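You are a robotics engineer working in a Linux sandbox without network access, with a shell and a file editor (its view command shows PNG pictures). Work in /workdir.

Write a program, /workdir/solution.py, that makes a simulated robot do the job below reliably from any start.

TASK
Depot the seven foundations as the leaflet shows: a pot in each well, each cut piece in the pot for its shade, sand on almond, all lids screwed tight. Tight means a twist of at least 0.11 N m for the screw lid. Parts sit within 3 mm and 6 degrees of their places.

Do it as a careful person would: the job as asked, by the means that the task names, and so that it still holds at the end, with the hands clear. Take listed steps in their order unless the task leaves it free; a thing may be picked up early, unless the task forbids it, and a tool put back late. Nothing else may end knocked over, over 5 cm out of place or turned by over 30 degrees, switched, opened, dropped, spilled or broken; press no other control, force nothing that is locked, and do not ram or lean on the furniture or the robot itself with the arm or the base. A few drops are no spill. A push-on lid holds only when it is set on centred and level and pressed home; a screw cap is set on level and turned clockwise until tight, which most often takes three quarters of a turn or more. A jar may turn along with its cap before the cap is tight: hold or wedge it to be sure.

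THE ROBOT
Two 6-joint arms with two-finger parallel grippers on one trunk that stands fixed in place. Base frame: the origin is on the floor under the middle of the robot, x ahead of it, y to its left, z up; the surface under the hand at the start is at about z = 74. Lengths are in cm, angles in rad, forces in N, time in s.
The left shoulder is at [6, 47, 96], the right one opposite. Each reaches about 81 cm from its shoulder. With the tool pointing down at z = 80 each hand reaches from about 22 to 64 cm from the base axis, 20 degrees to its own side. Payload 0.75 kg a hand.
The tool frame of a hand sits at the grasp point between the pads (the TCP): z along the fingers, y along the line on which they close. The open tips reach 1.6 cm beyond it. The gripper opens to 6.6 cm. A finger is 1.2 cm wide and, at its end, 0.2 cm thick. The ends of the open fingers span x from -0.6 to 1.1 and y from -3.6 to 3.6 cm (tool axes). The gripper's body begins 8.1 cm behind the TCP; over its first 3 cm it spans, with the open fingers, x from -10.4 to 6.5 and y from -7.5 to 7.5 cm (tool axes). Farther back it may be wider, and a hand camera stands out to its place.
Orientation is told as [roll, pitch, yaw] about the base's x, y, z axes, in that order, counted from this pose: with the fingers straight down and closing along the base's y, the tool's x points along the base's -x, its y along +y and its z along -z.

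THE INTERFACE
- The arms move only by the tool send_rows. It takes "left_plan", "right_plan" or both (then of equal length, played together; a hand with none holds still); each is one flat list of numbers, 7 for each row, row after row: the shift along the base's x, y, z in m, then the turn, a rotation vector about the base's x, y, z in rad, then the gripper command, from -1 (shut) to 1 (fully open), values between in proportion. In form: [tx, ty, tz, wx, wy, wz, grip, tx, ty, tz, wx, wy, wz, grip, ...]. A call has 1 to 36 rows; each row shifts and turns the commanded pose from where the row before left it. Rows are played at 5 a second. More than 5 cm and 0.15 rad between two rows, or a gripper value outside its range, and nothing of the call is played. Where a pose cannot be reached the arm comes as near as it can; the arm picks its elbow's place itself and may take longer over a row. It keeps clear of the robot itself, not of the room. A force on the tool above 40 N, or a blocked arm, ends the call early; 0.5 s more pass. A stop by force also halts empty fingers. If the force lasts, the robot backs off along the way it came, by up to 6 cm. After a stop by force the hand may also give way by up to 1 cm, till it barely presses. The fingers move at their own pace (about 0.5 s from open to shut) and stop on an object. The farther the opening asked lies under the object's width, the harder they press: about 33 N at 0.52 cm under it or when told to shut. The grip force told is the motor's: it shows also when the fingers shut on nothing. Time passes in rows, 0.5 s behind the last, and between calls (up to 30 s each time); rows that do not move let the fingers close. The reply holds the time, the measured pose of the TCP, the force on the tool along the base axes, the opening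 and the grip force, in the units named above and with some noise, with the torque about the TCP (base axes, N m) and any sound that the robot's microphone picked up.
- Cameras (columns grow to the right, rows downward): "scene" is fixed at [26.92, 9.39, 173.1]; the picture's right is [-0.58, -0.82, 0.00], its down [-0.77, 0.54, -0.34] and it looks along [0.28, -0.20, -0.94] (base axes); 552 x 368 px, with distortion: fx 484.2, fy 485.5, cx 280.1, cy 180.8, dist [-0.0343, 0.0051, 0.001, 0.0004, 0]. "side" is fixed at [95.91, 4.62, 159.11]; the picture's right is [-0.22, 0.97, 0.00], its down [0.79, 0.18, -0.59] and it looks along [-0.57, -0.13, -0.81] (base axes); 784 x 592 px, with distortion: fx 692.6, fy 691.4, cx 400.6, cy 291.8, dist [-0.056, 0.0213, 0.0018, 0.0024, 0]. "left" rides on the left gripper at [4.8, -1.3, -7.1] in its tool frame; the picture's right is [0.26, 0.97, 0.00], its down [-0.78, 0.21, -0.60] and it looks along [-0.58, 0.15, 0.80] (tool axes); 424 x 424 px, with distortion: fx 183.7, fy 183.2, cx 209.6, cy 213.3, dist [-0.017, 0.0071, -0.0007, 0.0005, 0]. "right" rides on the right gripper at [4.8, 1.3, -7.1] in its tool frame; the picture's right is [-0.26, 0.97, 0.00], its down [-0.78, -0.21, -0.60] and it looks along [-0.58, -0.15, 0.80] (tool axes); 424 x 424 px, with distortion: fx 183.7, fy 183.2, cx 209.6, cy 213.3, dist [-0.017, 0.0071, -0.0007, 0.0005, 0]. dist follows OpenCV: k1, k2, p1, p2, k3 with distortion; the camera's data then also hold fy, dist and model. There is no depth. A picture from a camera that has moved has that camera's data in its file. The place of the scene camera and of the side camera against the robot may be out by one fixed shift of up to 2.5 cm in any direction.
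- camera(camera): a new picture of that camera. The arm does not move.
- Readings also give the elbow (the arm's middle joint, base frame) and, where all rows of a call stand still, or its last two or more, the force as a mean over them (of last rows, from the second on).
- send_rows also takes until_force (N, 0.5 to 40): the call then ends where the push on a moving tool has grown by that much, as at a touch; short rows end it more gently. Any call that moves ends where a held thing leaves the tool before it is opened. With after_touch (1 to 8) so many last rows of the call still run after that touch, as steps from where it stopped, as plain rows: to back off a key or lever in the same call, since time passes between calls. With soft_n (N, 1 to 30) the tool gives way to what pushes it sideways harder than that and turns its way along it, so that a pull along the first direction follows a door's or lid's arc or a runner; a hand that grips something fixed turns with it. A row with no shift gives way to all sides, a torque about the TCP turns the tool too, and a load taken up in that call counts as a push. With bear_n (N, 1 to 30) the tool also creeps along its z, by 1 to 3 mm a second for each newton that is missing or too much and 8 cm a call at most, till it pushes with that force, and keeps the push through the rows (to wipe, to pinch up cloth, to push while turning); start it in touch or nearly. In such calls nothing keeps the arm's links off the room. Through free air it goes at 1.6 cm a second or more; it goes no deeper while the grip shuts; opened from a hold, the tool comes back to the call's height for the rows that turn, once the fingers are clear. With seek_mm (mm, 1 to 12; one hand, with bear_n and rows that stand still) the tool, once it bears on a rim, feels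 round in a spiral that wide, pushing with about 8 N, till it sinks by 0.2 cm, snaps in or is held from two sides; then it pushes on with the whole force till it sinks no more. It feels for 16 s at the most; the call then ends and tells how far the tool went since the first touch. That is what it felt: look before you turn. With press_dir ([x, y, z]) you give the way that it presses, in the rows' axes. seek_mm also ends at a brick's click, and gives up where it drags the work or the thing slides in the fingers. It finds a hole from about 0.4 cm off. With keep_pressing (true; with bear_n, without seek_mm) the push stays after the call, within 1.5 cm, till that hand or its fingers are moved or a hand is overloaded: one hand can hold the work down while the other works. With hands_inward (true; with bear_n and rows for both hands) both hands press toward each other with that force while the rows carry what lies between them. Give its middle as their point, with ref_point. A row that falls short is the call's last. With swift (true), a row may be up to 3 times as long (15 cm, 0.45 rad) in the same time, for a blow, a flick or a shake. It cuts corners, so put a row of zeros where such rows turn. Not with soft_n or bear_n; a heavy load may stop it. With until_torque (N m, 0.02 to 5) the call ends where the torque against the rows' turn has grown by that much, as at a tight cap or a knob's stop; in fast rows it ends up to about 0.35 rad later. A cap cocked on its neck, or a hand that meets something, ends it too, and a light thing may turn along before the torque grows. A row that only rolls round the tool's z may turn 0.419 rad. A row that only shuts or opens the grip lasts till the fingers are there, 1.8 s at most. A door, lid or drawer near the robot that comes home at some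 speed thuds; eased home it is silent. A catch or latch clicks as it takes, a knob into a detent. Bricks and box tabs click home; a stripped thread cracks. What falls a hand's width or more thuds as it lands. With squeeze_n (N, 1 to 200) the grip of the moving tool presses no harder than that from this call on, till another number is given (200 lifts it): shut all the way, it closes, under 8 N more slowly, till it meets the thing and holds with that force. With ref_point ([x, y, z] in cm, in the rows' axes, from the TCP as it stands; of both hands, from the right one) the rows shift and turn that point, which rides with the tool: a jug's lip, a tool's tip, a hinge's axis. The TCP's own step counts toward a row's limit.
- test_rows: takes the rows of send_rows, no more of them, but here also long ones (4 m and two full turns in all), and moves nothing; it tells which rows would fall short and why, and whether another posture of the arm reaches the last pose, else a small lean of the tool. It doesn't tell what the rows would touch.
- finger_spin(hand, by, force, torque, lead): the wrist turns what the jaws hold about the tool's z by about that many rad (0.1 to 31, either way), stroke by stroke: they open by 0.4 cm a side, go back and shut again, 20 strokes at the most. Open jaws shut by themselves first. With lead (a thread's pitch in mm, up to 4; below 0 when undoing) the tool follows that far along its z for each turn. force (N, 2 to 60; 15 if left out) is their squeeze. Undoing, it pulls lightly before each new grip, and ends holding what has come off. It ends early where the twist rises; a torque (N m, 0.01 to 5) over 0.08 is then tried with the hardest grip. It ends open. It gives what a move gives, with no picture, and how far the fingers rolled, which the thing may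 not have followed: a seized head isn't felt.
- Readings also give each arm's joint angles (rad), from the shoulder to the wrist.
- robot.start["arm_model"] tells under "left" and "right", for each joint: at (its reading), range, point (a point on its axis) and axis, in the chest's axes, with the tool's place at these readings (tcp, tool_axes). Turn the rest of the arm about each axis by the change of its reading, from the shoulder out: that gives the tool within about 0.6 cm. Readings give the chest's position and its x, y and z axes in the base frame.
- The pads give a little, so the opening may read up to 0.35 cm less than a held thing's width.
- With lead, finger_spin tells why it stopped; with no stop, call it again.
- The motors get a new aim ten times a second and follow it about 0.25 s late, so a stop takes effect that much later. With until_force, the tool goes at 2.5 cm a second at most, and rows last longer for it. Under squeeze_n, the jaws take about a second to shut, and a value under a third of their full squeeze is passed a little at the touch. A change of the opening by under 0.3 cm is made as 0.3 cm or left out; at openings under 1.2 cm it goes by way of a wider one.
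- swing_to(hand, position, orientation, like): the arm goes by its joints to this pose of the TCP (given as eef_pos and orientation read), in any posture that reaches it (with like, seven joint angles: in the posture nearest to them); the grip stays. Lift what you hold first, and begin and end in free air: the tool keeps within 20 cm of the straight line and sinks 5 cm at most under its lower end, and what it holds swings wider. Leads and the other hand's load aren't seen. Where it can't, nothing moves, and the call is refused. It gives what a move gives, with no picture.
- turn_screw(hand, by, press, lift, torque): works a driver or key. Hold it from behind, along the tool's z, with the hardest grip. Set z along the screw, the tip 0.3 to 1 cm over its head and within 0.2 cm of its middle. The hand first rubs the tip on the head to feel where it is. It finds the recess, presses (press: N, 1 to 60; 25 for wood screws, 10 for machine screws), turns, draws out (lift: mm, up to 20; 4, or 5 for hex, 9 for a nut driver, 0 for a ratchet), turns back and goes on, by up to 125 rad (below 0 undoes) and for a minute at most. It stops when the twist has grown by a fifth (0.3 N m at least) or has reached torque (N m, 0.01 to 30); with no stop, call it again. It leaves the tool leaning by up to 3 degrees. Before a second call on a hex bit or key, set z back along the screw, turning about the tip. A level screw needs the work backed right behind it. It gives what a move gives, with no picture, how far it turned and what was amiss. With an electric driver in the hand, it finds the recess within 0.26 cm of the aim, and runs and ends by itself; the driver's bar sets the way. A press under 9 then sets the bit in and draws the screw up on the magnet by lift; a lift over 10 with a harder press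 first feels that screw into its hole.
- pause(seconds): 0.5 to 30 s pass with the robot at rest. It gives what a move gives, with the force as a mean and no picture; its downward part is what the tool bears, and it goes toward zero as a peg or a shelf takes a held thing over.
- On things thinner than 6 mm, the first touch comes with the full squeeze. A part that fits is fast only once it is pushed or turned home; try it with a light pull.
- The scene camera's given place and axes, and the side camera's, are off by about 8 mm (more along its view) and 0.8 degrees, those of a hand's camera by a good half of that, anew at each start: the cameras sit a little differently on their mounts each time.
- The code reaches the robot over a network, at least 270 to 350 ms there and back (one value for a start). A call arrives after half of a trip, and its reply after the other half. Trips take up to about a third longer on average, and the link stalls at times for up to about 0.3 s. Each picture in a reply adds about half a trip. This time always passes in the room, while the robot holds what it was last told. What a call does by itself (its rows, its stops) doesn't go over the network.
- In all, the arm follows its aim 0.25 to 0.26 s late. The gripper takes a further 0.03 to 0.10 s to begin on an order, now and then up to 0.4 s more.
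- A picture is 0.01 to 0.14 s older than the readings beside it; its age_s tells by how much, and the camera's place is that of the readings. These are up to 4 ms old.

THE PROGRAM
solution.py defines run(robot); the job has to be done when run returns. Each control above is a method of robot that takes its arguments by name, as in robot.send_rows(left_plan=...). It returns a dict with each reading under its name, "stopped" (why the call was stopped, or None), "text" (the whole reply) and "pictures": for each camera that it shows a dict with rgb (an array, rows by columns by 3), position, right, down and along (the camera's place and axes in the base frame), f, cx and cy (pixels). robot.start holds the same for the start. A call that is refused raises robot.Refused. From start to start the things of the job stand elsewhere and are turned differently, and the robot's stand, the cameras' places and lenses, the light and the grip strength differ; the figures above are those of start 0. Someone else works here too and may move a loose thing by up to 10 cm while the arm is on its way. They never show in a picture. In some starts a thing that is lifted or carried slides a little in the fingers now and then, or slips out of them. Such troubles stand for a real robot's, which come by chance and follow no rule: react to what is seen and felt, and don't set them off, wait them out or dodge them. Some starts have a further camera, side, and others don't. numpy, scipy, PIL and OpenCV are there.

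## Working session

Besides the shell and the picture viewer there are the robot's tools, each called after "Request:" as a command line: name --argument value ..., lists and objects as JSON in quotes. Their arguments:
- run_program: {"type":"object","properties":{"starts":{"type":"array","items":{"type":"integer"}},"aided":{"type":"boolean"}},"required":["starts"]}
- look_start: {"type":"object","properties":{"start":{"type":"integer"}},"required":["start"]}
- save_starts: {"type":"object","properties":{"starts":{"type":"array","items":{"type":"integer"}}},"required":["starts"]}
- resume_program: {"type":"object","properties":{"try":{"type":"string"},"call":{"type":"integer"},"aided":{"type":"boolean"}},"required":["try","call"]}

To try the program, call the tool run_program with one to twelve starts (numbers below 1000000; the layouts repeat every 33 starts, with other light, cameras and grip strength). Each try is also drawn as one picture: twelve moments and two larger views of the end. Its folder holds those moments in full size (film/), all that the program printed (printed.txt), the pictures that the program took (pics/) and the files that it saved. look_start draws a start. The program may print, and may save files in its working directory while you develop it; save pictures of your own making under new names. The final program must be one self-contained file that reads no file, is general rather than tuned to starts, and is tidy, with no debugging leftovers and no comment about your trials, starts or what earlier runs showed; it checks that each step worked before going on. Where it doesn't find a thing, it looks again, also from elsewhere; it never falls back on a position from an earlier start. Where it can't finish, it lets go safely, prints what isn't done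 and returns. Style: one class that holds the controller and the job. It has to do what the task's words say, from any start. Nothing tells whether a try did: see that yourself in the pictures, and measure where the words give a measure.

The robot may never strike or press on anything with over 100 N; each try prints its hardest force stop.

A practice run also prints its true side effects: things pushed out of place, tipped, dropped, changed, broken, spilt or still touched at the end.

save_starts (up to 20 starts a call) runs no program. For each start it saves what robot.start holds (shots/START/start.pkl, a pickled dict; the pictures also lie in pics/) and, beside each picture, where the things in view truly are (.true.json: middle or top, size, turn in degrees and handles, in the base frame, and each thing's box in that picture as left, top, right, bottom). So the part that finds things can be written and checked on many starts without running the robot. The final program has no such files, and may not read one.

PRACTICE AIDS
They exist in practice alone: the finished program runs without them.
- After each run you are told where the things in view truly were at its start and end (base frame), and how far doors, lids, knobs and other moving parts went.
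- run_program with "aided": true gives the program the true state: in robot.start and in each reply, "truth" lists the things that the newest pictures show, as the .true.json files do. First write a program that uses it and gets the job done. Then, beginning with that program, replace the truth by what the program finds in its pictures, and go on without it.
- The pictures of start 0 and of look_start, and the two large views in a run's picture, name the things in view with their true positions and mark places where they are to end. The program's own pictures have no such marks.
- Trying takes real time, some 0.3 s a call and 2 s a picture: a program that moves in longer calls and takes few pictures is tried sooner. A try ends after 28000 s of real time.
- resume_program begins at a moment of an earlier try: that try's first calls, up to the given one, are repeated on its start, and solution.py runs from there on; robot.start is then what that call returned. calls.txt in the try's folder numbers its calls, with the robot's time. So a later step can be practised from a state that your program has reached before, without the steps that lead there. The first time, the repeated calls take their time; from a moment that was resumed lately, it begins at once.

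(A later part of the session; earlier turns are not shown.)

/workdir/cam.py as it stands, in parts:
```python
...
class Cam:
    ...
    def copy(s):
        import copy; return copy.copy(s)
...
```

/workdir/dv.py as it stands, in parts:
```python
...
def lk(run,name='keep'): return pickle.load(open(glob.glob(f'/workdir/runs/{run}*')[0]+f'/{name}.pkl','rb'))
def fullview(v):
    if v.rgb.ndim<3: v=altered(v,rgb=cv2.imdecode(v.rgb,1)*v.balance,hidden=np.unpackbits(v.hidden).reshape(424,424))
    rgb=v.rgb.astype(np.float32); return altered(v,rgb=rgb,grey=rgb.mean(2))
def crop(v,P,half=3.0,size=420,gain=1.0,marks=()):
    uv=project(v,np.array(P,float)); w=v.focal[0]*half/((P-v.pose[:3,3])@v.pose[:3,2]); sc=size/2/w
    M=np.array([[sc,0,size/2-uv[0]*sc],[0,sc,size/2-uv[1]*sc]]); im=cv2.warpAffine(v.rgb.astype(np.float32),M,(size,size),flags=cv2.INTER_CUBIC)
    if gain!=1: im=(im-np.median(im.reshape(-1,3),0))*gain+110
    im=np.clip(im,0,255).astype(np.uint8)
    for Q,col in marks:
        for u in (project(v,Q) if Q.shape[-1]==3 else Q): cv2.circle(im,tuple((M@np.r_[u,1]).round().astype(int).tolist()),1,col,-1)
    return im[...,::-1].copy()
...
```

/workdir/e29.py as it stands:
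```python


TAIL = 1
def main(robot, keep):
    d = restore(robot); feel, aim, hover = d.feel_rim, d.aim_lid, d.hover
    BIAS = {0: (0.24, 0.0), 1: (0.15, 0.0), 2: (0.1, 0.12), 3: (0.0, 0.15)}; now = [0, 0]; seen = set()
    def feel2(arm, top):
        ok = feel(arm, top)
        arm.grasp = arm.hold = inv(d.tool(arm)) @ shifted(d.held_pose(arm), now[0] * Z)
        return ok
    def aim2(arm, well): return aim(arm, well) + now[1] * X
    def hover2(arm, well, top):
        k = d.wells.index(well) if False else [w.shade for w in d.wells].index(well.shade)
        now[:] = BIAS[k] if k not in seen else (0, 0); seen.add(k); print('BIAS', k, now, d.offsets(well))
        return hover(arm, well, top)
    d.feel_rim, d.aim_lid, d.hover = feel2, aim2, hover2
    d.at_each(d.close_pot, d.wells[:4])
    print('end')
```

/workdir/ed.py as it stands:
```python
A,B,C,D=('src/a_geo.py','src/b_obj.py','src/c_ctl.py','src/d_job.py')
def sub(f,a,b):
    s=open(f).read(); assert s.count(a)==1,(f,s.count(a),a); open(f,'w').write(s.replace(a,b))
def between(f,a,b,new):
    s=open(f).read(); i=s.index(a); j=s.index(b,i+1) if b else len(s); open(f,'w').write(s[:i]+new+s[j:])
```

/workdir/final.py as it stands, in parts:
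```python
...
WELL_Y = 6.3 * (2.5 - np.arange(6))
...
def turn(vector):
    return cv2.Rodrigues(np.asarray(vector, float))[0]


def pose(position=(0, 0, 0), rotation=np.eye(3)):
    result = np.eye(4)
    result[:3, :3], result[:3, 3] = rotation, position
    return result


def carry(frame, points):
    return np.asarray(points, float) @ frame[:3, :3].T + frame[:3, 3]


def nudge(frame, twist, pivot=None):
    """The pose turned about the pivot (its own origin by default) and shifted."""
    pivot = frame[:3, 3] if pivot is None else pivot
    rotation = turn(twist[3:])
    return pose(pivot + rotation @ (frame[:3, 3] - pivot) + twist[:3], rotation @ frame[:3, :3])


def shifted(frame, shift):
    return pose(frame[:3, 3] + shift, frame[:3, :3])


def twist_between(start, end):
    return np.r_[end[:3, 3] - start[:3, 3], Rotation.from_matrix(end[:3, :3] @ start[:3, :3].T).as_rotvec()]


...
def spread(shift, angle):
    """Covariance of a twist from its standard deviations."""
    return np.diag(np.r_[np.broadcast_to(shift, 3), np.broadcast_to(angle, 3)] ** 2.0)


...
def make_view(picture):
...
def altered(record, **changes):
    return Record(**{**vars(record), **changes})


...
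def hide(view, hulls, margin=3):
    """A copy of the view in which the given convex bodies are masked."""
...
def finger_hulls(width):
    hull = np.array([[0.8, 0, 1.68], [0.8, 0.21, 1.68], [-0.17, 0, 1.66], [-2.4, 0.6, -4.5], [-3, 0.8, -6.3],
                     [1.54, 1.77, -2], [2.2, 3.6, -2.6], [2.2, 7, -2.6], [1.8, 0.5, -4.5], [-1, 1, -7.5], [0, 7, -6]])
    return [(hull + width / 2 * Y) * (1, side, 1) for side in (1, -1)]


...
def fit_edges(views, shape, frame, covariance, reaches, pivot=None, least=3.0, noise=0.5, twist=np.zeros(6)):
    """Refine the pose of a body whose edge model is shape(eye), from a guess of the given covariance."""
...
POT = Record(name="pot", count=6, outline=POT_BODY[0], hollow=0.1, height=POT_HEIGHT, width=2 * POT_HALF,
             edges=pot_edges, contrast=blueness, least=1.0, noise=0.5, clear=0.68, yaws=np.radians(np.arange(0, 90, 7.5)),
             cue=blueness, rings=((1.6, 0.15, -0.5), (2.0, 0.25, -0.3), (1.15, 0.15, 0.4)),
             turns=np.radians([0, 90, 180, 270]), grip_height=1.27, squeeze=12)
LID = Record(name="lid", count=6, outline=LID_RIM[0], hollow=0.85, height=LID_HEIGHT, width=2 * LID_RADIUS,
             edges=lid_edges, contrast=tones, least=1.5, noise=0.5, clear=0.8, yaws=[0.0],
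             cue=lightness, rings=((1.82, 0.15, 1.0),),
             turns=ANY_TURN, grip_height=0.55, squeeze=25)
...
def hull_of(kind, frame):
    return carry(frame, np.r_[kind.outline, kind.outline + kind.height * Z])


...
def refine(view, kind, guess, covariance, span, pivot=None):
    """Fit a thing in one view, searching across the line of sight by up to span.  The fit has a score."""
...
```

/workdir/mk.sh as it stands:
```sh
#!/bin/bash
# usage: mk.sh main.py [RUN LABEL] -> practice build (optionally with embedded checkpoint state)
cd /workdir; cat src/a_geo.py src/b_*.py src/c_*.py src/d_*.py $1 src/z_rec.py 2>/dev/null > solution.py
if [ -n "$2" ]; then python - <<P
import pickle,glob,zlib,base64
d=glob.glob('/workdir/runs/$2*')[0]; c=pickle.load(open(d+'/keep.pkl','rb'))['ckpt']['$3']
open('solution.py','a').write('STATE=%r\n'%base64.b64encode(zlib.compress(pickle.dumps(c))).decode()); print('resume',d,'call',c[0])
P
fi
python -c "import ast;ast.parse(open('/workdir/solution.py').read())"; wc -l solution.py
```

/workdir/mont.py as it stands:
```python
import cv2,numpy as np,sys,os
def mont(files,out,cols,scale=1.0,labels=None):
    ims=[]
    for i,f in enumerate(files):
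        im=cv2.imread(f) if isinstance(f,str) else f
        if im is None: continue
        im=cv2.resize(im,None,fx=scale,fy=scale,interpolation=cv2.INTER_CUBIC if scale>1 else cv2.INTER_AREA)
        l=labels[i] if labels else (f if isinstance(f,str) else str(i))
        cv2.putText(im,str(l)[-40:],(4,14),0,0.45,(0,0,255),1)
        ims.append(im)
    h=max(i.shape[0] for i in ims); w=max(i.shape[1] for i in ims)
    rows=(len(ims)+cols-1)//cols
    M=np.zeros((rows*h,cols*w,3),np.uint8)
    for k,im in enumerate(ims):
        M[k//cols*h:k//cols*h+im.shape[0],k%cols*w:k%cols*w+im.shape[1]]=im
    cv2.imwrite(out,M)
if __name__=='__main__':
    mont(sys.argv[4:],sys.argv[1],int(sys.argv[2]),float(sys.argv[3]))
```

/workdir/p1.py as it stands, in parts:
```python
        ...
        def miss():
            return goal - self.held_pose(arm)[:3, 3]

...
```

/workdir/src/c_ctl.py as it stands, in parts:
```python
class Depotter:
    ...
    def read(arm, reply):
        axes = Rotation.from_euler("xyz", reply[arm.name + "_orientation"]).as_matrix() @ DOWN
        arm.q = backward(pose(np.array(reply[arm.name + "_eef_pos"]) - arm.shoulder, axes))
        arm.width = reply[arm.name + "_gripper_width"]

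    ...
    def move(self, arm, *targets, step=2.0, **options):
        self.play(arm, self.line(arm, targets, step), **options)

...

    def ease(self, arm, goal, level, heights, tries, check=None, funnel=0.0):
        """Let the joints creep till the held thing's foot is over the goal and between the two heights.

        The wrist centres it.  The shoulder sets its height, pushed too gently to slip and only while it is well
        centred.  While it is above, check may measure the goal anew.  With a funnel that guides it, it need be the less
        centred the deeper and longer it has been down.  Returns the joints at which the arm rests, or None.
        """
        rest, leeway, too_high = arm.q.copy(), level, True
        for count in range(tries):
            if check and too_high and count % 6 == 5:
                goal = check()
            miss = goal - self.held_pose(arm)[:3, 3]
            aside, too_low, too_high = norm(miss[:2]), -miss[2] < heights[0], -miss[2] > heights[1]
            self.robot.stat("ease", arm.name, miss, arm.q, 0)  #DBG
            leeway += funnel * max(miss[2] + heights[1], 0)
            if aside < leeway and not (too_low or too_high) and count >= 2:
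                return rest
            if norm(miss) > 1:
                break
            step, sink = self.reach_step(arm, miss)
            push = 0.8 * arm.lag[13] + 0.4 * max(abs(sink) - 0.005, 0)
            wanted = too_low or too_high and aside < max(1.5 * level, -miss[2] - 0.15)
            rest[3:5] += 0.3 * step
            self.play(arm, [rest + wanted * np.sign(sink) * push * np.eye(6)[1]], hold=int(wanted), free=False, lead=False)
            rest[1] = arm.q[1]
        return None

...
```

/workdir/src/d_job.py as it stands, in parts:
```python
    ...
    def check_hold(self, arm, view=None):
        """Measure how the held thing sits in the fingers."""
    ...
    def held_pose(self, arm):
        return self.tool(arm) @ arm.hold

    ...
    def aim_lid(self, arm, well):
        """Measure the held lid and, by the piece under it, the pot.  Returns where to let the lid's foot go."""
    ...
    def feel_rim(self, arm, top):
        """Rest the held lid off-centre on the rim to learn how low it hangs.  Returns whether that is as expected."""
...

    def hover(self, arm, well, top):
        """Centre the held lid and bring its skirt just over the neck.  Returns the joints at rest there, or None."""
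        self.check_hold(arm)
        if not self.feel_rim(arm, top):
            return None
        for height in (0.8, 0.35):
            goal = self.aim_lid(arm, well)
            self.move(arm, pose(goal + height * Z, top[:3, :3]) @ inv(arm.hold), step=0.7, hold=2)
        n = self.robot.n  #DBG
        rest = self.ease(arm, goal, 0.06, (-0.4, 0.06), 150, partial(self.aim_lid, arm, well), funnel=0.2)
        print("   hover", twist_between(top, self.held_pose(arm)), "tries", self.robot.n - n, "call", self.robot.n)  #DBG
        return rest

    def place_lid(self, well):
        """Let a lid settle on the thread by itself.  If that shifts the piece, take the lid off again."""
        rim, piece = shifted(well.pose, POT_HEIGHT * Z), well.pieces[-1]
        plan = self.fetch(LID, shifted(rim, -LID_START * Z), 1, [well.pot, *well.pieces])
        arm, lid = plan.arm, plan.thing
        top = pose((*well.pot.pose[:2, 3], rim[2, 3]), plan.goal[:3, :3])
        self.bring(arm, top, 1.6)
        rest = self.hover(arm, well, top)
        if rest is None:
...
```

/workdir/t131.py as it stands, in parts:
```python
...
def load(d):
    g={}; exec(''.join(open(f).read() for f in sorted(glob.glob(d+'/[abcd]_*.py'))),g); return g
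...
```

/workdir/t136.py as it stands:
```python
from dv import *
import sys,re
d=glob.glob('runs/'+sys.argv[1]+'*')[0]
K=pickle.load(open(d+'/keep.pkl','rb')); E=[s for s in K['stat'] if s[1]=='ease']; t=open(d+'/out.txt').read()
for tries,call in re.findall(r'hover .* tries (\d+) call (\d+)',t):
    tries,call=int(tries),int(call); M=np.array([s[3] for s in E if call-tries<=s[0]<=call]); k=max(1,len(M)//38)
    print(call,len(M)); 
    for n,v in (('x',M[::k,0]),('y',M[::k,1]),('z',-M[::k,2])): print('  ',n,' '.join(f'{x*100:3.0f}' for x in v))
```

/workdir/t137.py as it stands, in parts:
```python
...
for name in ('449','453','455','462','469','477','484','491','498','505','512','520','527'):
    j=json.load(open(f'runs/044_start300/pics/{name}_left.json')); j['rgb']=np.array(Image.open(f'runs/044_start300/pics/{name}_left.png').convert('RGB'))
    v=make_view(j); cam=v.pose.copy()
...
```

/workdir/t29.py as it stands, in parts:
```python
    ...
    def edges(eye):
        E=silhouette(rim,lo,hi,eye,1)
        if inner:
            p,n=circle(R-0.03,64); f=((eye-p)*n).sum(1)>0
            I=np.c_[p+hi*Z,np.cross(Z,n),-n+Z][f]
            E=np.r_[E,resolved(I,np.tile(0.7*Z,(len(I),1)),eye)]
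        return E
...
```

View /workdir/v/a.png

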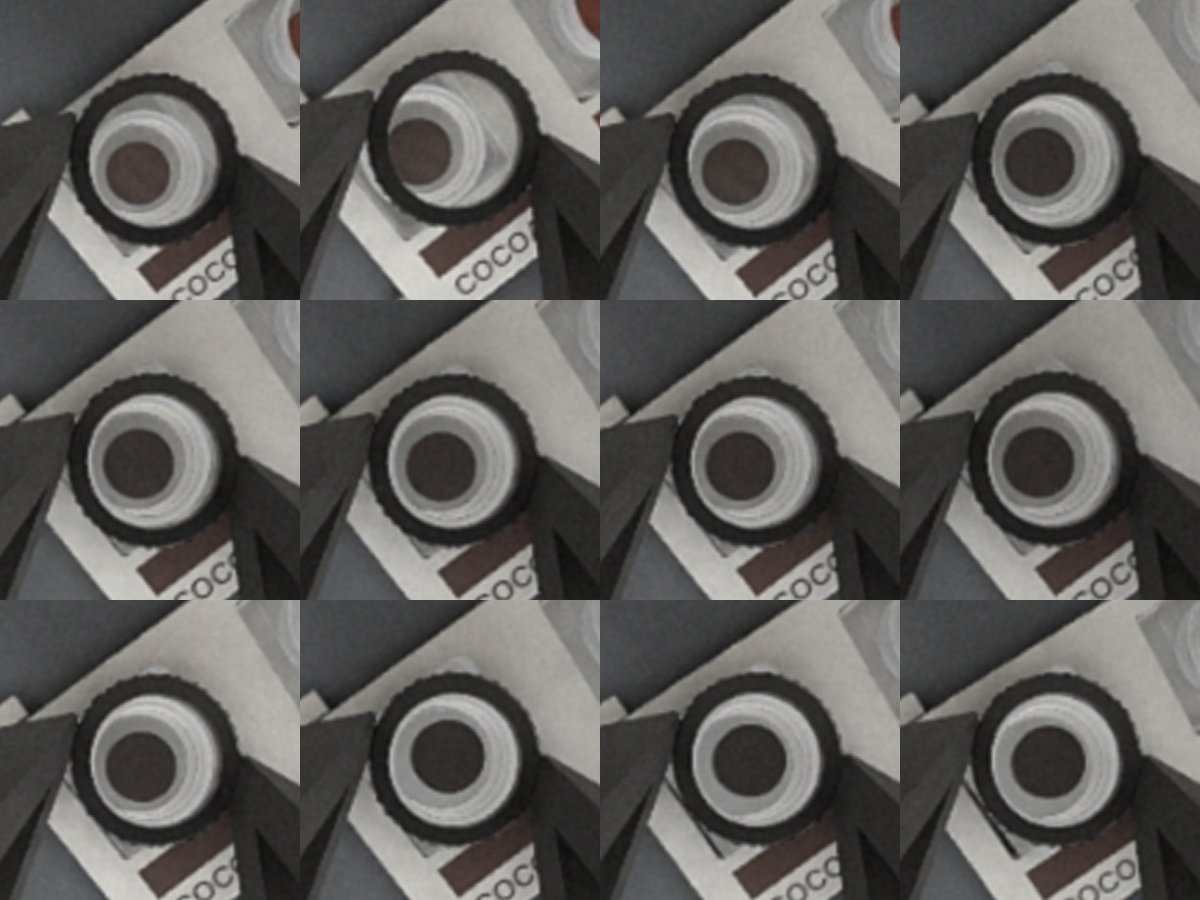

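```bash
cd /workdir && cat > t138.py <<'P'
from dv import *
import json
from PIL import Image
K=lk('045'); H=[x for x in K['notes'] if x[0]=='hold']; n=H[0]; v0=fullview(n[1])
tool_in_cam=inv(v0.pose)@n[1].tool
def marks(v,T): return [(carry(T,LID.edges(carry(inv(T),v.pose[:3,3]))[:,:3]),(0,255,0))]
ims=[crop(v0,n[3][:3,3]+.5*Z,2.6,400),crop(v0,n[3][:3,3]+.5*Z,2.6,400,marks=marks(v0,n[3]))]
print(v0.focal,v0.centre,v0.lens)
for name in ('449','455'):
    j=json.load(open(f'runs/044_start300/pics/{name}_left.json')); j['rgb']=np.array(Image.open(f'runs/044_start300/pics/{name}_left.png').convert('RGB'))
    v=make_view(j); print(v.focal,v.centre,v.lens)
    v=hide(altered(v,pose=inv(tool_in_cam)),finger_hulls(3.58),2); v=altered(v,pose=v0.pose)
    fits=[refine(v,LID,nudge(n[3],np.r_[0,0,dz,a,b,0]),spread((.3,.3,.05),0.01),1.2) for dz in np.arange(-1.2,.61,.2) for a in (-.1,0,.1) for b in (-.1,0,.1)]
    fits.sort(key=lambda f:-f.score)
    for f in fits[:4]: print(name,round(f.score,2),twist_between(n[3],f.pose)[:5])
    f=fits[0]
    ims+= [crop(v,f.pose[:3,3]+.5*Z,2.6,400),crop(v,f.pose[:3,3]+.5*Z,2.6,400,marks=marks(v,f.pose))]
cv2.imwrite('v/a.png',np.vstack([np.hstack(ims[0::2]),np.hstack(ims[1::2])]))
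P
python t138.py
```

```text
[183.7 183.2] [209.6 213.3] [-0.02  0.01 -0.    0.    0.  ]
[183.7 183.2] [209.6 213.3] [-0.02  0.01 -0.    0.    0.  ]
449 1.71 [-0.08 -0.23 -1.31 -0.1   0.  ]
449 1.67 [-0.16 -0.24 -1.32 -0.1   0.1 ]
449 1.66 [-0.07 -0.14 -1.3   0.   -0.  ]
449 1.63 [-0.16 -0.15 -1.3   0.    0.1 ]
[183.7 183.2] [209.6 213.3] [-0.02  0.01 -0.    0.    0.  ]
455 1.69 [-0.08 -0.24 -1.3  -0.1   0.  ]
455 1.69 [-0.16 -0.15 -1.3   0.    0.1 ]
455 1.66 [ 0.01 -0.23 -1.28 -0.1  -0.1 ]
455 1.64 [-0.16 -0.24 -1.31 -0.1   0.1 ]
```

View /workdir/v/a.png

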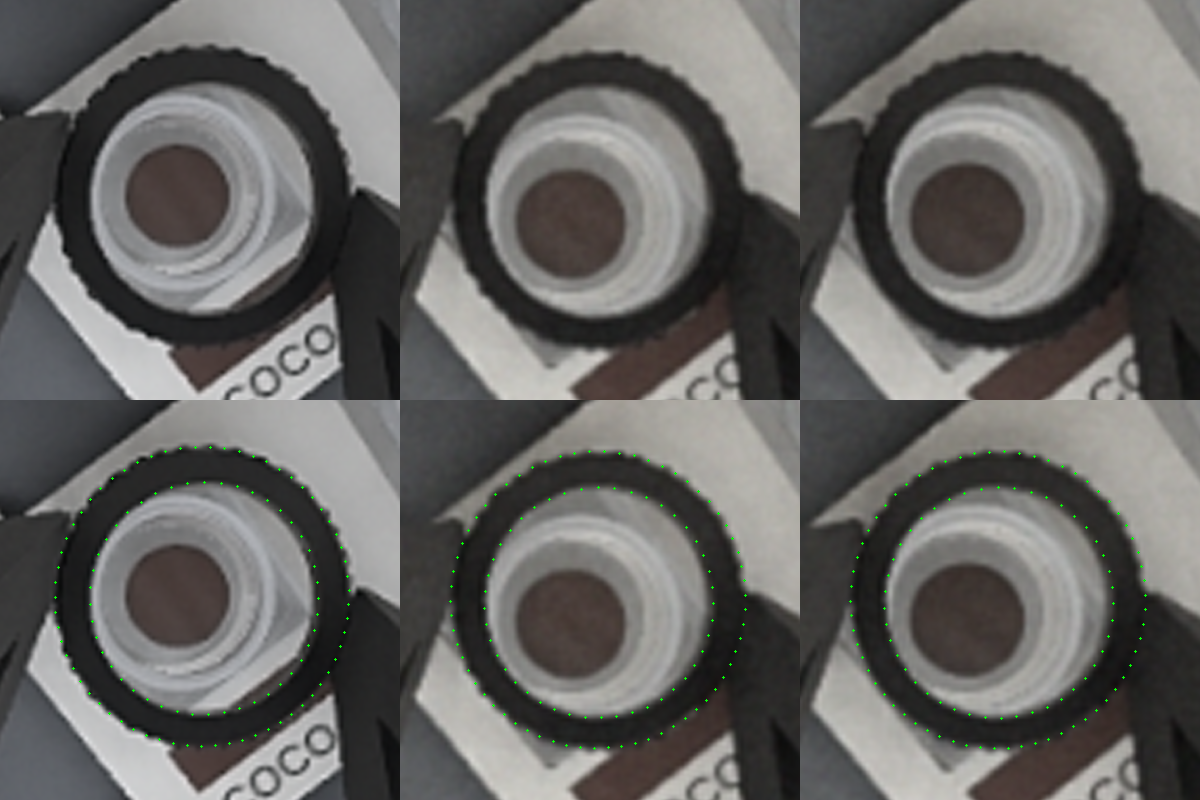

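```bash
cd /workdir && cat > t139.py <<'P'
from dv import *
import json
from PIL import Image
K=lk('045'); H=[x for x in K['notes'] if x[0]=='hold']; n=H[0]; v0=fullview(n[1])
rel=inv(v0.pose)@nudge(n[3],np.r_[-.07,-.14,-1.3,0,0,0]); tool_in_cam=shifted(inv(v0.pose)@n[1].tool,rel[:3,3]-(inv(v0.pose)@n[3])[:3,3])
T=None; out=[]
for name in ('449','453','455','462','469','477','484','491','498','505','512','520','527'):
    j=json.load(open(f'runs/044_start300/pics/{name}_left.json')); j['rgb']=np.array(Image.open(f'runs/044_start300/pics/{name}_left.png').convert('RGB'))
    v=make_view(j); cam=v.pose.copy()
    v=hide(altered(v,pose=inv(tool_in_cam)),finger_hulls(3.58),4)
    if T is None: T=pose(np.array([0,15.75,79.0])-(cam@rel)[:3,3])
    v=altered(v,pose=T@cam); lid=v.pose@rel
    f=refine(v,LID,lid,spread((.3,.3,.3),0.002),0.3)
    bare=hide(v,[hull_of(LID,f.pose)]+[hull_of(POT,pose((0,y,75.2))) for y in WELL_Y],2)
    best=max((fit_edges([bare],fixture_edges,pose((0,0,dz),turn(a*Z)),spread(.6,.05),(12,10,7,5,4,3,2,1.5),lid[:3,3]) for dz in (-.4,0,.4) for a in (-.04,0,.04)),key=lambda f:f.matched*f.share)
    if name=='449': T=inv(best.pose)@T; w=inv(best.pose)@f.pose; own=w
    else: w=f.pose; own=inv(best.pose)@f.pose
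    fixed=(T@cam@rel)
    print(name,round(f.score,2),'in fingers',(inv(v.pose)@f.pose)[:3,3]-rel[:3,3],'by reading',fixed[:3,3]-(0,15.75,77.64),'own reg',own[:3,3]-(0,15.75,77.64),best.matched,round(best.share,2))
P
python t139.py
```

```text
449 1.72 in fingers [-0.   -0.01  0.06] by reading [ 0.3  -0.11  1.21] own reg [ 0.3  -0.12  1.15] 190 0.89
453 1.76 in fingers [ 0.01 -0.01  0.06] by reading [-0.07 -0.48  0.78] own reg [-0.1  -0.57  0.73] 185 0.91
455 1.77 in fingers [-0.   -0.01  0.07] by reading [ 0.2  -0.12  0.65] own reg [ 0.13 -0.18  0.58] 182 0.91
462 1.74 in fingers [-0.   -0.01  0.07] by reading [-0.01  0.02  0.08] own reg [-0.05 -0.07 -0.  ] 161 0.88
469 1.76 in fingers [-0.   -0.01  0.06] by reading [0.06 0.04 0.06] own reg [-0.   -0.03 -0.  ] 165 0.9
477 1.78 in fingers [-0.01 -0.02  0.08] by reading [0.15 0.04 0.04] own reg [ 0.09 -0.03 -0.04] 171 0.92
484 1.78 in fingers [-0.01 -0.01  0.07] by reading [ 0.07 -0.01 -0.02] own reg [ 0.02 -0.07 -0.08] 168 0.92
491 1.69 in fingers [-0.   -0.01  0.06] by reading [ 0.06  0.03 -0.1 ] own reg [-0.   -0.05 -0.14] 162 0.89
498 1.74 in fingers [-0.01 -0.01  0.07] by reading [ 0.13 -0.03 -0.12] own reg [ 0.06 -0.09 -0.19] 162 0.9
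505 1.83 in fingers [-0.01 -0.03  0.11] by reading [ 0.13  0.07 -0.12] own reg [ 0.05 -0.   -0.23] 155 0.87
512 1.73 in fingers [-0.01 -0.02  0.1 ] by reading [ 0.23 -0.17  0.08] own reg [ 0.11 -0.21  0.04] 148 0.77
520 1.65 in fingers [-0.01 -0.02  0.11] by reading [ 0.23 -0.25  0.16] own reg [ 0.11 -0.24  0.1 ] 155 0.79
527 1.52 in fingers [-0.   -0.02  0.12] by reading [ 0.2  -0.26  0.14] own reg [ 0.1  -0.25  0.04] 165 0.84
```

```bash
cd /workdir && cat > t140.py <<'P'
from dv import *
import re
rows=[]
for d in sorted(glob.glob('runs/04[123]*')+glob.glob('runs/035*')):
    L=open(d+'/out.txt').read().split('\n')
    for i,l in enumerate(L):
        if l.startswith('   feel'):
            h=float(l.split()[2]); before=float(L[i-1].split()[1]); S=[];Tw=[]; k=i+1
            while L[k].startswith('   hold'):
                S.append(float(L[k].split()[1])); Tw.append([float(x) for x in re.findall(r'-?\d+\.\d*',L[k].split('[')[1])][:2]); k+=1
            if not S or not L[k].startswith('   hover'): continue
            tries=int(L[k].split('tries')[1].split()[0]); Tw=np.array(Tw)
            rows.append((h,before,np.mean(S),np.ptp(Tw,axis=0).max(),len(S),tries,d[5:],L[k].split()[-1]))
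rows.sort()
R=np.array([r[:6] for r in rows])
for lo,hi in ((-1,-.2),(-.2,-.15),(-.15,-.1),(-.1,-.05),(-.05,0),(0,.06),(.06,1)):
    m=(R[:,0]>=lo)&(R[:,0]<hi); print(lo,hi,m.sum(),'before %.2f after %.2f ptp %.3f max %.2f tries mean %.0f max %.0f'%(R[m,1].mean(),R[m,2].mean(),R[m,3].mean(),R[m,3].max(),R[m,5].mean(),R[m,5].max()))
for r in sorted(rows,key=lambda r:-r[5])[:10]: print(np.round(r[:6],2),r[6:])
P
python t140.py
```

```text
-1 -0.2 4 before 1.57 after 1.53 ptp 0.015 max 0.02 tries mean 31 max 38
-0.2 -0.15 4 before 1.65 after 1.58 ptp 0.008 max 0.01 tries mean 31 max 35
-0.15 -0.1 8 before 1.69 after 1.65 ptp 0.011 max 0.02 tries mean 37 max 63
-0.1 -0.05 8 before 1.62 after 1.57 ptp 0.014 max 0.04 tries mean 38 max 65
-0.05 0 7 before 1.61 after 1.62 ptp 0.014 max 0.05 tries mean 57 max 130
0 0.06 7 before 1.58 after 1.64 ptp 0.011 max 0.02 tries mean 33 max 51
0.06 1 3 before 1.26 after 1.62 ptp 0.020 max 0.03 tries mean 24 max 35
[ -0.04   1.38   1.42   0.05  20.   130.  ] ('042_start199', '520')
[-0.08  1.68  1.51  0.02 11.   65.  ] ('042_start200', '566')
[-0.13  1.58  1.51  0.02 11.   63.  ] ('042_start199', '650')
[-0.01  1.66  1.64  0.01 10.   59.  ] ('042_start205', '1007')
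[-0.03  1.59  1.68  0.   10.   57.  ] ('042_start208', '1073')
[-0.12  1.65  1.58  0.01  9.   52.  ] ('042_start200', '688')
[ 0.    1.44  1.5   0.01  9.   51.  ] ('042_start226', '815')
[ 0.01  1.46  1.49  0.02  9.   49.  ] ('042_start226', '633')
[-0.02  1.74  1.69  0.01  8.   46.  ] ('042_start208', '720')
[-0.03  1.58  1.54  0.    8.   44.  ] ('042_start226', '1313')
```

```bash
cd /workdir && python - <<'P'
from ed import *
sub(C,'''    def ease(self, arm, goal, level, heights, tries, check=None, funnel=0.0):
        """Let the joints creep till the held thing's foot is over the goal and between the two heights.

        The wrist centres it.  The shoulder sets its height, pushed too gently to slip and only while it is well
        centred.  While it is above, check may measure the goal anew.  With a funnel that guides it, it need be the less
        centred the deeper and longer it has been down.  Returns the joints at which the arm rests, or None.
        """
''','''    def ease(self, arm, goal, level, heights, tries, check=None, guided=-np.inf):
        """Let the joints creep till the held thing's foot is over the goal and between the two heights.

        The wrist centres it.  The shoulder sets its height, pushed too gently to slip and only while it is well
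        centred.  While it is too high, check may measure the goal anew.  The longer it has been below the height
        from which on it is guided, the less exact it need be.  Returns the joints at which the arm rests, or None.
        """
''')
sub(C,'leeway += funnel * max(miss[2] + heights[1], 0)','leeway += 0.2 * max(guided + miss[2], 0)')
between(D,'    def hover(self','    def place_lid(self','''    def hover(self, arm, well, top):
        """Centre the held lid and bring its skirt just over the neck.  Returns the joints at rest there, or None.

        A lid that sinks no farther may already have caught the thread, so it is let go higher up rather than lifted.
        """
        self.check_hold(arm)
        if not self.feel_rim(arm, top):
            return None
        for height in (0.8, 0.35):
            goal = self.aim_lid(arm, well)
            self.move(arm, pose(goal + height * Z, top[:3, :3]) @ inv(arm.hold), step=0.7, hold=2)
        n = self.robot.n  #DBG
        for highest in (0.06, 0.18, 0.3):
            rest = self.ease(arm, goal, 0.06, (-0.4, highest), 60, partial(self.aim_lid, arm, well), guided=0.06)
            print("   hover", twist_between(top, self.held_pose(arm)), "tries", self.robot.n - n, "call", self.robot.n)  #DBG
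            if rest is not None:
                return rest
        return None

''')
P
sed -i 's/BIAS = {0: .*}; now/BIAS = {0: (0.24, 0.0), 1: (0.33, 0.0), 2: (0.2, 0.1), 3: (0.28, 0.0)}; now/' e29.py; grep BIAS e29.py | head -1; ./mk.sh e29.py 042_start216 pieces
```

```text
    BIAS = {0: (0.24, 0.0), 1: (0.33, 0.0), 2: (0.2, 0.1), 3: (0.28, 0.0)}; now = [0, 0]; seen = set()
resume /workdir/runs/042_start216 call 438
1961 solution.py
```

Request:
resume_program --try "042_start216" --call 438 --aided true

```text
start 216: the program ran to its end; ended at 3831 s after 1347 calls; force stops 1, the hardest at 43 N; side effects: none; picture: runs/046_start216/film.png
truly, at the start (base frame, cm): square pot middle [32.1, 22.3, 75.8], turned -13.0 degrees; square pot middle [57.4, 17.7, 76.0], turned -27.0 degrees; square pot middle [64.7, 26.6, 75.2], turned 126.0 degrees; square pot middle [37.9, -9.7, 76.0], turned -157.0 degrees; square pot middle [31.5, 9.5, 75.7], turned -151.0 degrees; square pot middle [47.8, 29.5, 75.2], turned -119.0 degrees; cut cocoa piece middle [57.6, 9.5, 81.6], turned -90.0 degrees; cut chestnut piece middle [57.6, 4.5, 81.5], turned -90.0 degrees; cut amber piece middle [57.6, -0.5, 81.5], turned -90.0 degrees; cut toffee piece middle [57.6, -5.5, 81.5], turned -90.0 degrees; cut honey piece middle [57.6, -10.5, 81.5], turned -90.0 degrees; cut almond piece middle [57.6, -15.5, 81.5], turned -90.0 degrees; cut sand piece middle [57.6, -20.5, 81.5], turned -90.0 degrees; screw lid middle [32.1, -20.6, 75.1], turned -17.0 degrees; screw lid middle [50.0, -29.8, 75.3], turned -90.0 degrees; screw lid middle [43.2, -29.8, 75.3], turned -90.0 degrees
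truly, at the end (base frame, cm): square pot middle [47.8, -2.2, 76.4], turned 88.0 degrees; square pot middle [40.4, -8.3, 76.0], turned 18.0 degrees; square pot middle [36.0, -55.8, 75.8], turned -87.0 degrees; square pot middle [47.8, -21.1, 76.4], turned -180.0 degrees; square pot middle [47.9, -14.7, 76.4], turned -180.0 degrees; square pot middle [39.9, 9.0, 76.0], turned -67.0 degrees; cut cocoa piece middle [40.3, 8.9, 75.8], turned -103.0 degrees; cut amber piece middle [47.7, -2.1, 76.2], turned -107.0 degrees; cut toffee piece middle [40.1, -8.5, 75.8], turned -74.0 degrees; cut honey piece middle [47.9, -14.7, 76.2], turned -117.0 degrees; cut almond piece middle [47.6, -21.1, 76.2], turned 170.0 degrees; cut sand piece middle [47.8, -21.2, 77.1], turned 159.0 degrees; screw lid middle [39.2, 15.7, 75.3], turned -54.0 degrees; screw lid middle [40.4, -8.3, 77.4], turned 159.0 degrees; screw lid middle [47.8, -2.2, 77.5], turned 139.0 degrees; screw lid middle [50.0, -39.0, 74.5], turned -36.0 degrees
```

```bash
cd /workdir; cat runs/046_start216/out.txt | cut -c1-150 | grep -v '^      [0-9]\.[0-9]*:' | grep -E "BIAS|feel|hover|let go|rest|REDO|LOST|STOP|screwed|pull|SOUND" | head -70; python t136.py 046
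```

```text
BIAS 0 [0.24, 0.0] TRUE -1,0
   feel 0.3 -0.031 [-0.5, -0.1, 3.8]
   hover [-0.3  -0.38  0.43 -0.13  0.13  0.17] tries 70 call 525
   hover [-0.21 -0.21  0.24 -0.12  0.13  0.17] tries 140 call 595
   hover [-0.2  -0.21  0.2  -0.13  0.14  0.17] tries 210 call 665
      STOPPED stopped in row 7 (left hand): the force on the tool passed its limit at 43 N (the readings are from after the stop); the commanded pose 
LOST lid held [-8.61 14.91 78.27] 3.61 call 671
   let go [-0.13 -0.29  0.1   0.   -0.   -0.01] 4.38 0.1
   let go [ 0.01  0.1  -0.15  0.   -0.   -0.  ] 4.4 0.0
BIAS 0 [0, 0] TRUE -
   feel 0.7 -0.905 [-2.4, 2.9, 2.0]
   let go [-0.04  0.11 -0.1   0.01  0.   -0.  ] 4.4 0.1
LOST cocoa piece  [-5.2  19.53 82.43] 2.49 call 720
LOST cocoa piece  [-3.29  4.54 80.55] 4.65 call 733
LOST cocoa piece  [-3.52 -3.48 80.37] 4.7 call 744
LOST cocoa piece  [ -3.73 -14.76  80.19] 4.7 call 757
LOST cocoa piece  [ -2.71 -14.94  80.88] 4.66 call 769
BIAS 1 [0.33, 0.0] TRUE -1,0
   feel 0.3 -0.087 [0.5, 1.7, 2.7]
   hover [ 0.03 -0.19  0.18  0.09  0.12 -0.1 ] tries 70 call 866
   hover [-0.37  0.49  0.68  0.17  0.22 -0.17] tries 100 call 896
   hover [-0.37  0.49  0.68  0.17  0.22 -0.17] tries 100 call 896
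   let go [-0.42  0.08 -0.85 -0.01  0.01  0.01] 4.49 1.5
LOST chestnut piece  [ 2.43  5.89 82.37] 2.46 call 911
LOST chestnut piece  [-4.01  4.08 80.44] 4.7 call 930
LOST chestnut piece  [-4.13 -9.76 80.21] 4.8 call 942
LOST chestnut piece  [-3.48 -4.1  80.38] 4.7 call 961
LOST chestnut piece  [-4.16 -2.33 80.23] 4.82 call 974
LOST chestnut piece  [-3.97 -2.65 80.55] 4.72 call 998
BIAS 2 [0.2, 0.1] TRUE 0,0
   feel 0.3 0.018 [-6.8, -5.0, 4.4]
   hover [ 0.14  0.08 -0.14 -0.03 -0.02  0.03] tries 38 call 1063
   let go [ 0.41 -0.26  0.07  0.   -0.01 -0.  ] 4.42 0.4
   rest 1.81 [ 0.06 -0.04 -0.46  0.01 -0.  ] TRUE 2,-1
REDO [ 0.2 -0.2]
      pull 0 -0.0 0.23 [3.7, 5.1, -3.9]
      pull 1 -0.02 0.21 [-4.5, -3.3, -3.5]
      pull 2 0.2 0.06 [5.1, 6.2, -3.6]
   let go [ 0.1   0.03  0.04  0.   -0.   -0.  ] 4.41 0.1
BIAS 2 [0, 0] TRUE 0,1
   feel 0.3 0.022 [-6.8, -5.5, 6.0]
   hover [-0.04 -0.06 -0.12  0.    0.   -0.01] tries 46 call 1182
   let go [ 0.09  0.1   0.08  0.01 -0.   -0.01] 4.41 0.1
   rest 1.8 [ 0.04 -0.02 -0.52  0.02  0.01] TRUE -1,1
   screwed 1.63 0.03 True TRUE -2,1 call 1269
BIAS 3 [0.28, 0.0] TRUE 0,-1
   feel 0.3 0.027 [-4.0, -4.1, 4.2]
   hover [-0.52  0.34  0.56  0.05  0.06 -0.07] tries 70 call 1357
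   hover [-0.18  0.32  0.52  0.06  0.05 -0.08] tries 140 call 1427
   hover [-0.03  0.21  0.5   0.08  0.06 -0.1 ] tries 210 call 1497
   let go [-0.34 -0.3  -1.36 -0.02  0.01 -0.01] 4.4 0.1
LOST toffee piece  [-1.88 -8.96 82.5 ] 2.53 call 1510
LOST toffee piece  [-3.85  8.38 80.15] 4.7 call 1531
LOST toffee piece  [-4.33  9.84 79.91] 4.8 call 1542
LOST toffee piece  [-4.    4.25 80.1 ] 4.82 call 1553
LOST toffee piece  [-4.88  2.44 90.97] 6.59 call 1563
LOST toffee piece  [-2.65 -3.8  90.98] 6.59 call 1573
LOST cocoa piece  [ -4.03 -14.64  80.02] 4.82 call 1586
LOST cocoa piece  [ -3.68 -14.25  80.17] 4.8 call 1599
LOST cocoa piece  [ -3.14 -14.89  80.49] 4.7 call 1623
LOST cocoa piece  [ -2.64 -14.97  80.47] 4.55 call 1635
LOST cocoa piece  [ -2.99 -14.73  80.45] 4.8 call 1648
LOST cocoa piece  [ -3.14 -14.79  80.57] 4.82 call 1660
LOST chestnut piece  [-4.17 -1.79 80.27] 4.7 call 1674
LOST chestnut piece  [-3.22 -2.31 80.74] 4.8 call 1684
LOST chestnut piece  [-3.21 -2.29 91.02] 6.59 call 1694
LOST chestnut piece  [-2.27 -2.24 91.05] 6.59 call 1704
LOST chestnut piece  [-3.18  8.28 80.32] 4.82 call 1717
LOST chestnut piece  [-3.1   9.14 90.99] 6.59 call 1727
LOST toffee piece  [-7.5   4.96 90.98] 6.59 call 1735
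525 61
   x -11 -10  -8  -2  -0  19  11   5   4   5   6  -5  -4  -4  -1  -1  -1   7   2  -2   0   1   3   6   8   5   5   1   1 -19 -22 -25 -28 -29 -29 -43 -42 -40 -39 -41 -40 -28 -26 -25 -25 -23 -20 -14 -11  -9  -6  -4  -4  -0   1   2   2   6   7   9  32
   y  -6  -3  -4  -1  -1  -1  -6  -5  -5  -6  -6  -6   6   8  -6  -7  -9  -1   5   5   5   4   4  -2  -4 -19 -16 -18 -12 -30 -21 -18 -20 -21 -21 -18 -18 -21 -23 -25 -27 -23 -21 -20 -19 -18 -17 -21 -18 -10  -4  -2  -2   5   7   9  10  11  12  17  40
   z  43  42  40  38  36  34  34  35  34  32  30  28  32  31  22  21  20  21  26  27  24  22  20  15  11   5   7   9  15  16  20  24  27  28  30  32  37  36  37  38  39  42  45  47  49  49  51  50  49  52  55  55  55  55  55  55  55  55  56  60  57
595 121
   x -11  -2  11   5  -4  -1   2   1   8   1 -22 -29 -42 -41 -26 -23 -11  -4   1   6  32  25   5   3   0  -1 -17 -19  -9  -6  -4  -4  -4  -5  -2  -1  -1  -1   0  -0  22
   y  -6  -1  -6  -6   6  -7   5   4  -4 -18 -21 -21 -18 -25 -21 -18 -18  -2   7  11  40  33   8   6   5   2  -2 -17 -19  -7 -12  -6  -5  -8  -2  -3   1   2   5   3  23
   z  43  38  34  32  32  21  26  22  11   9  20  28  37  38  45  49  49  55  55  55  57  50  45  43  43  43  45  41  43  44  40  41  40  39  38  38  38  38  38  38  38
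665 180
   x -11  -0   4  -4  -1   0   8   1 -28 -42 -40 -25 -11  -4   2  32  26   4   0  -4 -16  -9  -4  -4  -4  -6  -1  -1   0   0  22  20  -4  -8  -9  -9  -8  -6  -4  -3  -2  -2  -0  -1   1
   y  -6  -1  -5   6  -9   5  -4 -12 -20 -18 -27 -19 -18  -2  10  40  31   6   5   3 -10 -19 -19  -7  -5   4  -4   1   3   4  23  25   3  -4 -10  -2 -15  -6  -2  -1   1   3   2   7   2
   z  43  36  34  32  20  24  11  15  27  37  39  49  49  55  55  57  47  43  43  45  45  43  40  41  40  43  38  38  38  37  38  40  40  38  37  40  38  40  37  37  38  37  37  34  35
866 61
   x -13 -13 -12 -11  -9  11   9   5   7   1   0 -11 -12 -12 -16 -16  -6  -6  -6  -6  -7  -7  -7  -7 -12  -9  -8  -9 -10 -10  -8  -8  -8  -8  -8  -8  -9 -10 -10 -12 -13  -2  -2  -2  -2  -3  -3  -4  -4  -5  -6  -6  -7  -5  -5  -5  -6  -7  -7  -9 -10
   y  -8  -7  -6  -7  -7  13  17  16  13   7   7   1  -0  -0   1   1   4   6   7   7   3   4   5   6  13   8   5  13  10  10   6   7   7   6   7   6   6   6   6   6   6   8   9  11  11   9   9   8   8   7   8   7   7   8   8   7   7   8   7   6   3
   z  43  40  39  37  35  22  26  31  33  40  39  38  37  36  37  35  28  27  27  26  30  29  28  27  25  28  30  24  28  29  34  33  32  33  32  31  32  32  30  29  31  30  29  28  28  30  29  30  28  29  27  28  27  26  27  28  28  30  30  30  32
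896 88
   x -13 -12  -9   9   7   0 -12 -16  -6  -6  -7  -7 -12  -8 -10  -8  -8  -8  -9 -10 -13  -2  -2  -3  -4  -6  -7  -5  -6  -7 -10 -12 -15 -14 -17 -16 -24 -25 -24 -14 -10   0  28  56
   y  -8  -6  -7  17  13   7  -0   1   4   7   3   5  13   5  10   6   7   7   6   6   6   9  11   9   8   8   7   8   7   7   3   6   8  12  11  13  12  17  17  20  10   5  15 -30
   z  43  39  35  26  33  39  37  37  28  27  30  28  25  30  28  34  32  32  32  30  31  29  28  29  28  27  27  27  28  30  32  31  33  34  36  38  44  44  50  49  57  59  71  82
896 88
   x -13 -12  -9   9   7   0 -12 -16  -6  -6  -7  -7 -12  -8 -10  -8  -8  -8  -9 -10 -13  -2  -2  -3  -4  -6  -7  -5  -6  -7 -10 -12 -15 -14 -17 -16 -24 -25 -24 -14 -10   0  28  56
   y  -8  -6  -7  17  13   7  -0   1   4   7   3   5  13   5  10   6   7   7   6   6   6   9  11   9   8   8   7   8   7   7   3   6   8  12  11  13  12  17  17  20  10   5  15 -30
   z  43  39  35  26  33  39  37  37  28  27  30  28  25  30  28  34  32  32  32  30  31  29  28  29  28  27  27  27  28  30  32  31  33  34  36  38  44  44  50  49  57  59  71  82
1063 35
   x   1   2   2   4   2   3   2   2   1   1   1  -6  -3  -4  -2  -2   8   5  -7  -2   2   2   3  19  17  18  15  16  16  16  17  17  17  14  14
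   y  11  10  10  11  -1  -0  -0  -0  -2  -2  -3  -9  -6  -6  -5  -4   8  -1 -12   2  -3  -5  -5 -15 -10 -13 -16 -14 -13 -12 -12 -12 -13 -13 -13
   z  36  33  33  32  36  34  33  32  32  31  31  29  23  23  21  18   7  10  20  10  11   9   9   7   2   2   2  -1  -1  -2  -3  -2  -2   1   0
1182 41
   x  -7  -7  -7  -5  -5  -3  -1   3   3   4   4   5   6   8   8   7   7  -2  -2  -4 -12 -12   6   7   7   7   7   6   4   4   3   3  -4  -4  -4  -8  -6  -7   7   6   4
   y   4   1   3   4   4   3   4  -0   3   3   3   1   1  -1  -1  -2  -3   1   0  -2  -6  -6   5   4   4   4   3   2   1   1  -0  -0   1  -0  -0  -1  -4  -4   8   7   5
   z  55  50  48  45  44  40  37  36  35  33  32  31  30  30  29  29  31  30  29  29  33  31  18  16  14  13  13  13  12  12  12  11  13  12  11  12  10   6  -2  -0   2
1357 61
   x   5   9  -7  -6  -5  -2  -1  -1   0  -2  -2 -26 -26 -25 -26 -25 -25 -28 -28 -27 -29 -29 -29 -29 -29 -26 -25 -23 -20 -20 -19 -19 -19 -19 -19 -19 -18 -18 -17 -12  -8  -7  -4  -2  -1  -0   7  30  30  31  31  31  32  31  31  32  33  32  32  22  51
   y  -4   2   3   4   4  -6  -6  -5  -3   1   2   7  10   9  10  15  16  11  13  13  16  17  18  18  19  23  24  25  26  25  25  25  24  25  26  25  24  23   5 -17 -18 -23 -22 -22 -21 -21 -17 -11 -13 -14 -16 -17 -20 -22 -27 -34 -34 -38 -39 -36 -28
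   z  39  34  41  39  37  30  28  27  25  22  20  20  18  19  20  19  19  20  20  21  20  20  20  20  21  21  22  22  21  22  24  25  26  25  26  27  29  30  36  44  43  44  43  44  45  45  49  49  50  50  52  53  55  57  58  63  63  65  67  67  70
1427 121
   x   5  -6  -1  -2 -26 -25 -28 -29 -29 -23 -19 -19 -18 -12  -4  -0  30  31  31  32  51  17 -23 -13   2  -5  -1   3  -6  -5  -9  -3  -2  -0   4   5   3   4   1   0  18
   y  -4   4  -6   1  10  15  13  17  19  25  25  25  24 -17 -22 -21 -13 -17 -27 -38 -28 -10  -3   6  32  25   4   2  -3  -3  -0   1  -0   1   1   1  -1  -3  -7  -7 -25
   z  39  39  28  22  18  19  20  20  21  22  24  25  29  44  43  45  50  53  58  65  70  73  66  54  55  60  68  65  65  65  64  65  64  64  62  63  64  64  68  67  66
1497 180
   x   5  -5   0 -26 -25 -29 -29 -20 -19 -18  -8  -1  30  32  33  51   3 -14   2  -6   3  -6  -5  -3  -2   3   4   3   5   2  18  -3  -9 -16 -12  -7  17  15   7 -13 -10   3   6   6   4
   y  -4   4  -3  10  16  16  19  26  24  24 -18 -21 -13 -20 -34 -28   1   7  32  23   2  -3  -3   1  -0   3   1  -1  -8  -6 -25  -4  18   9   1   0  -4  -4  -1  -1  -2   0   2   2  -1
   z  39  37  25  18  19  20  21  21  26  29  43  45  50  55  63  70  74  55  55  61  65  65  65  64  64  63  63  64  65  67  66  63  56  61  64  65  63  61  61  66  65  64  62  62  62
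```

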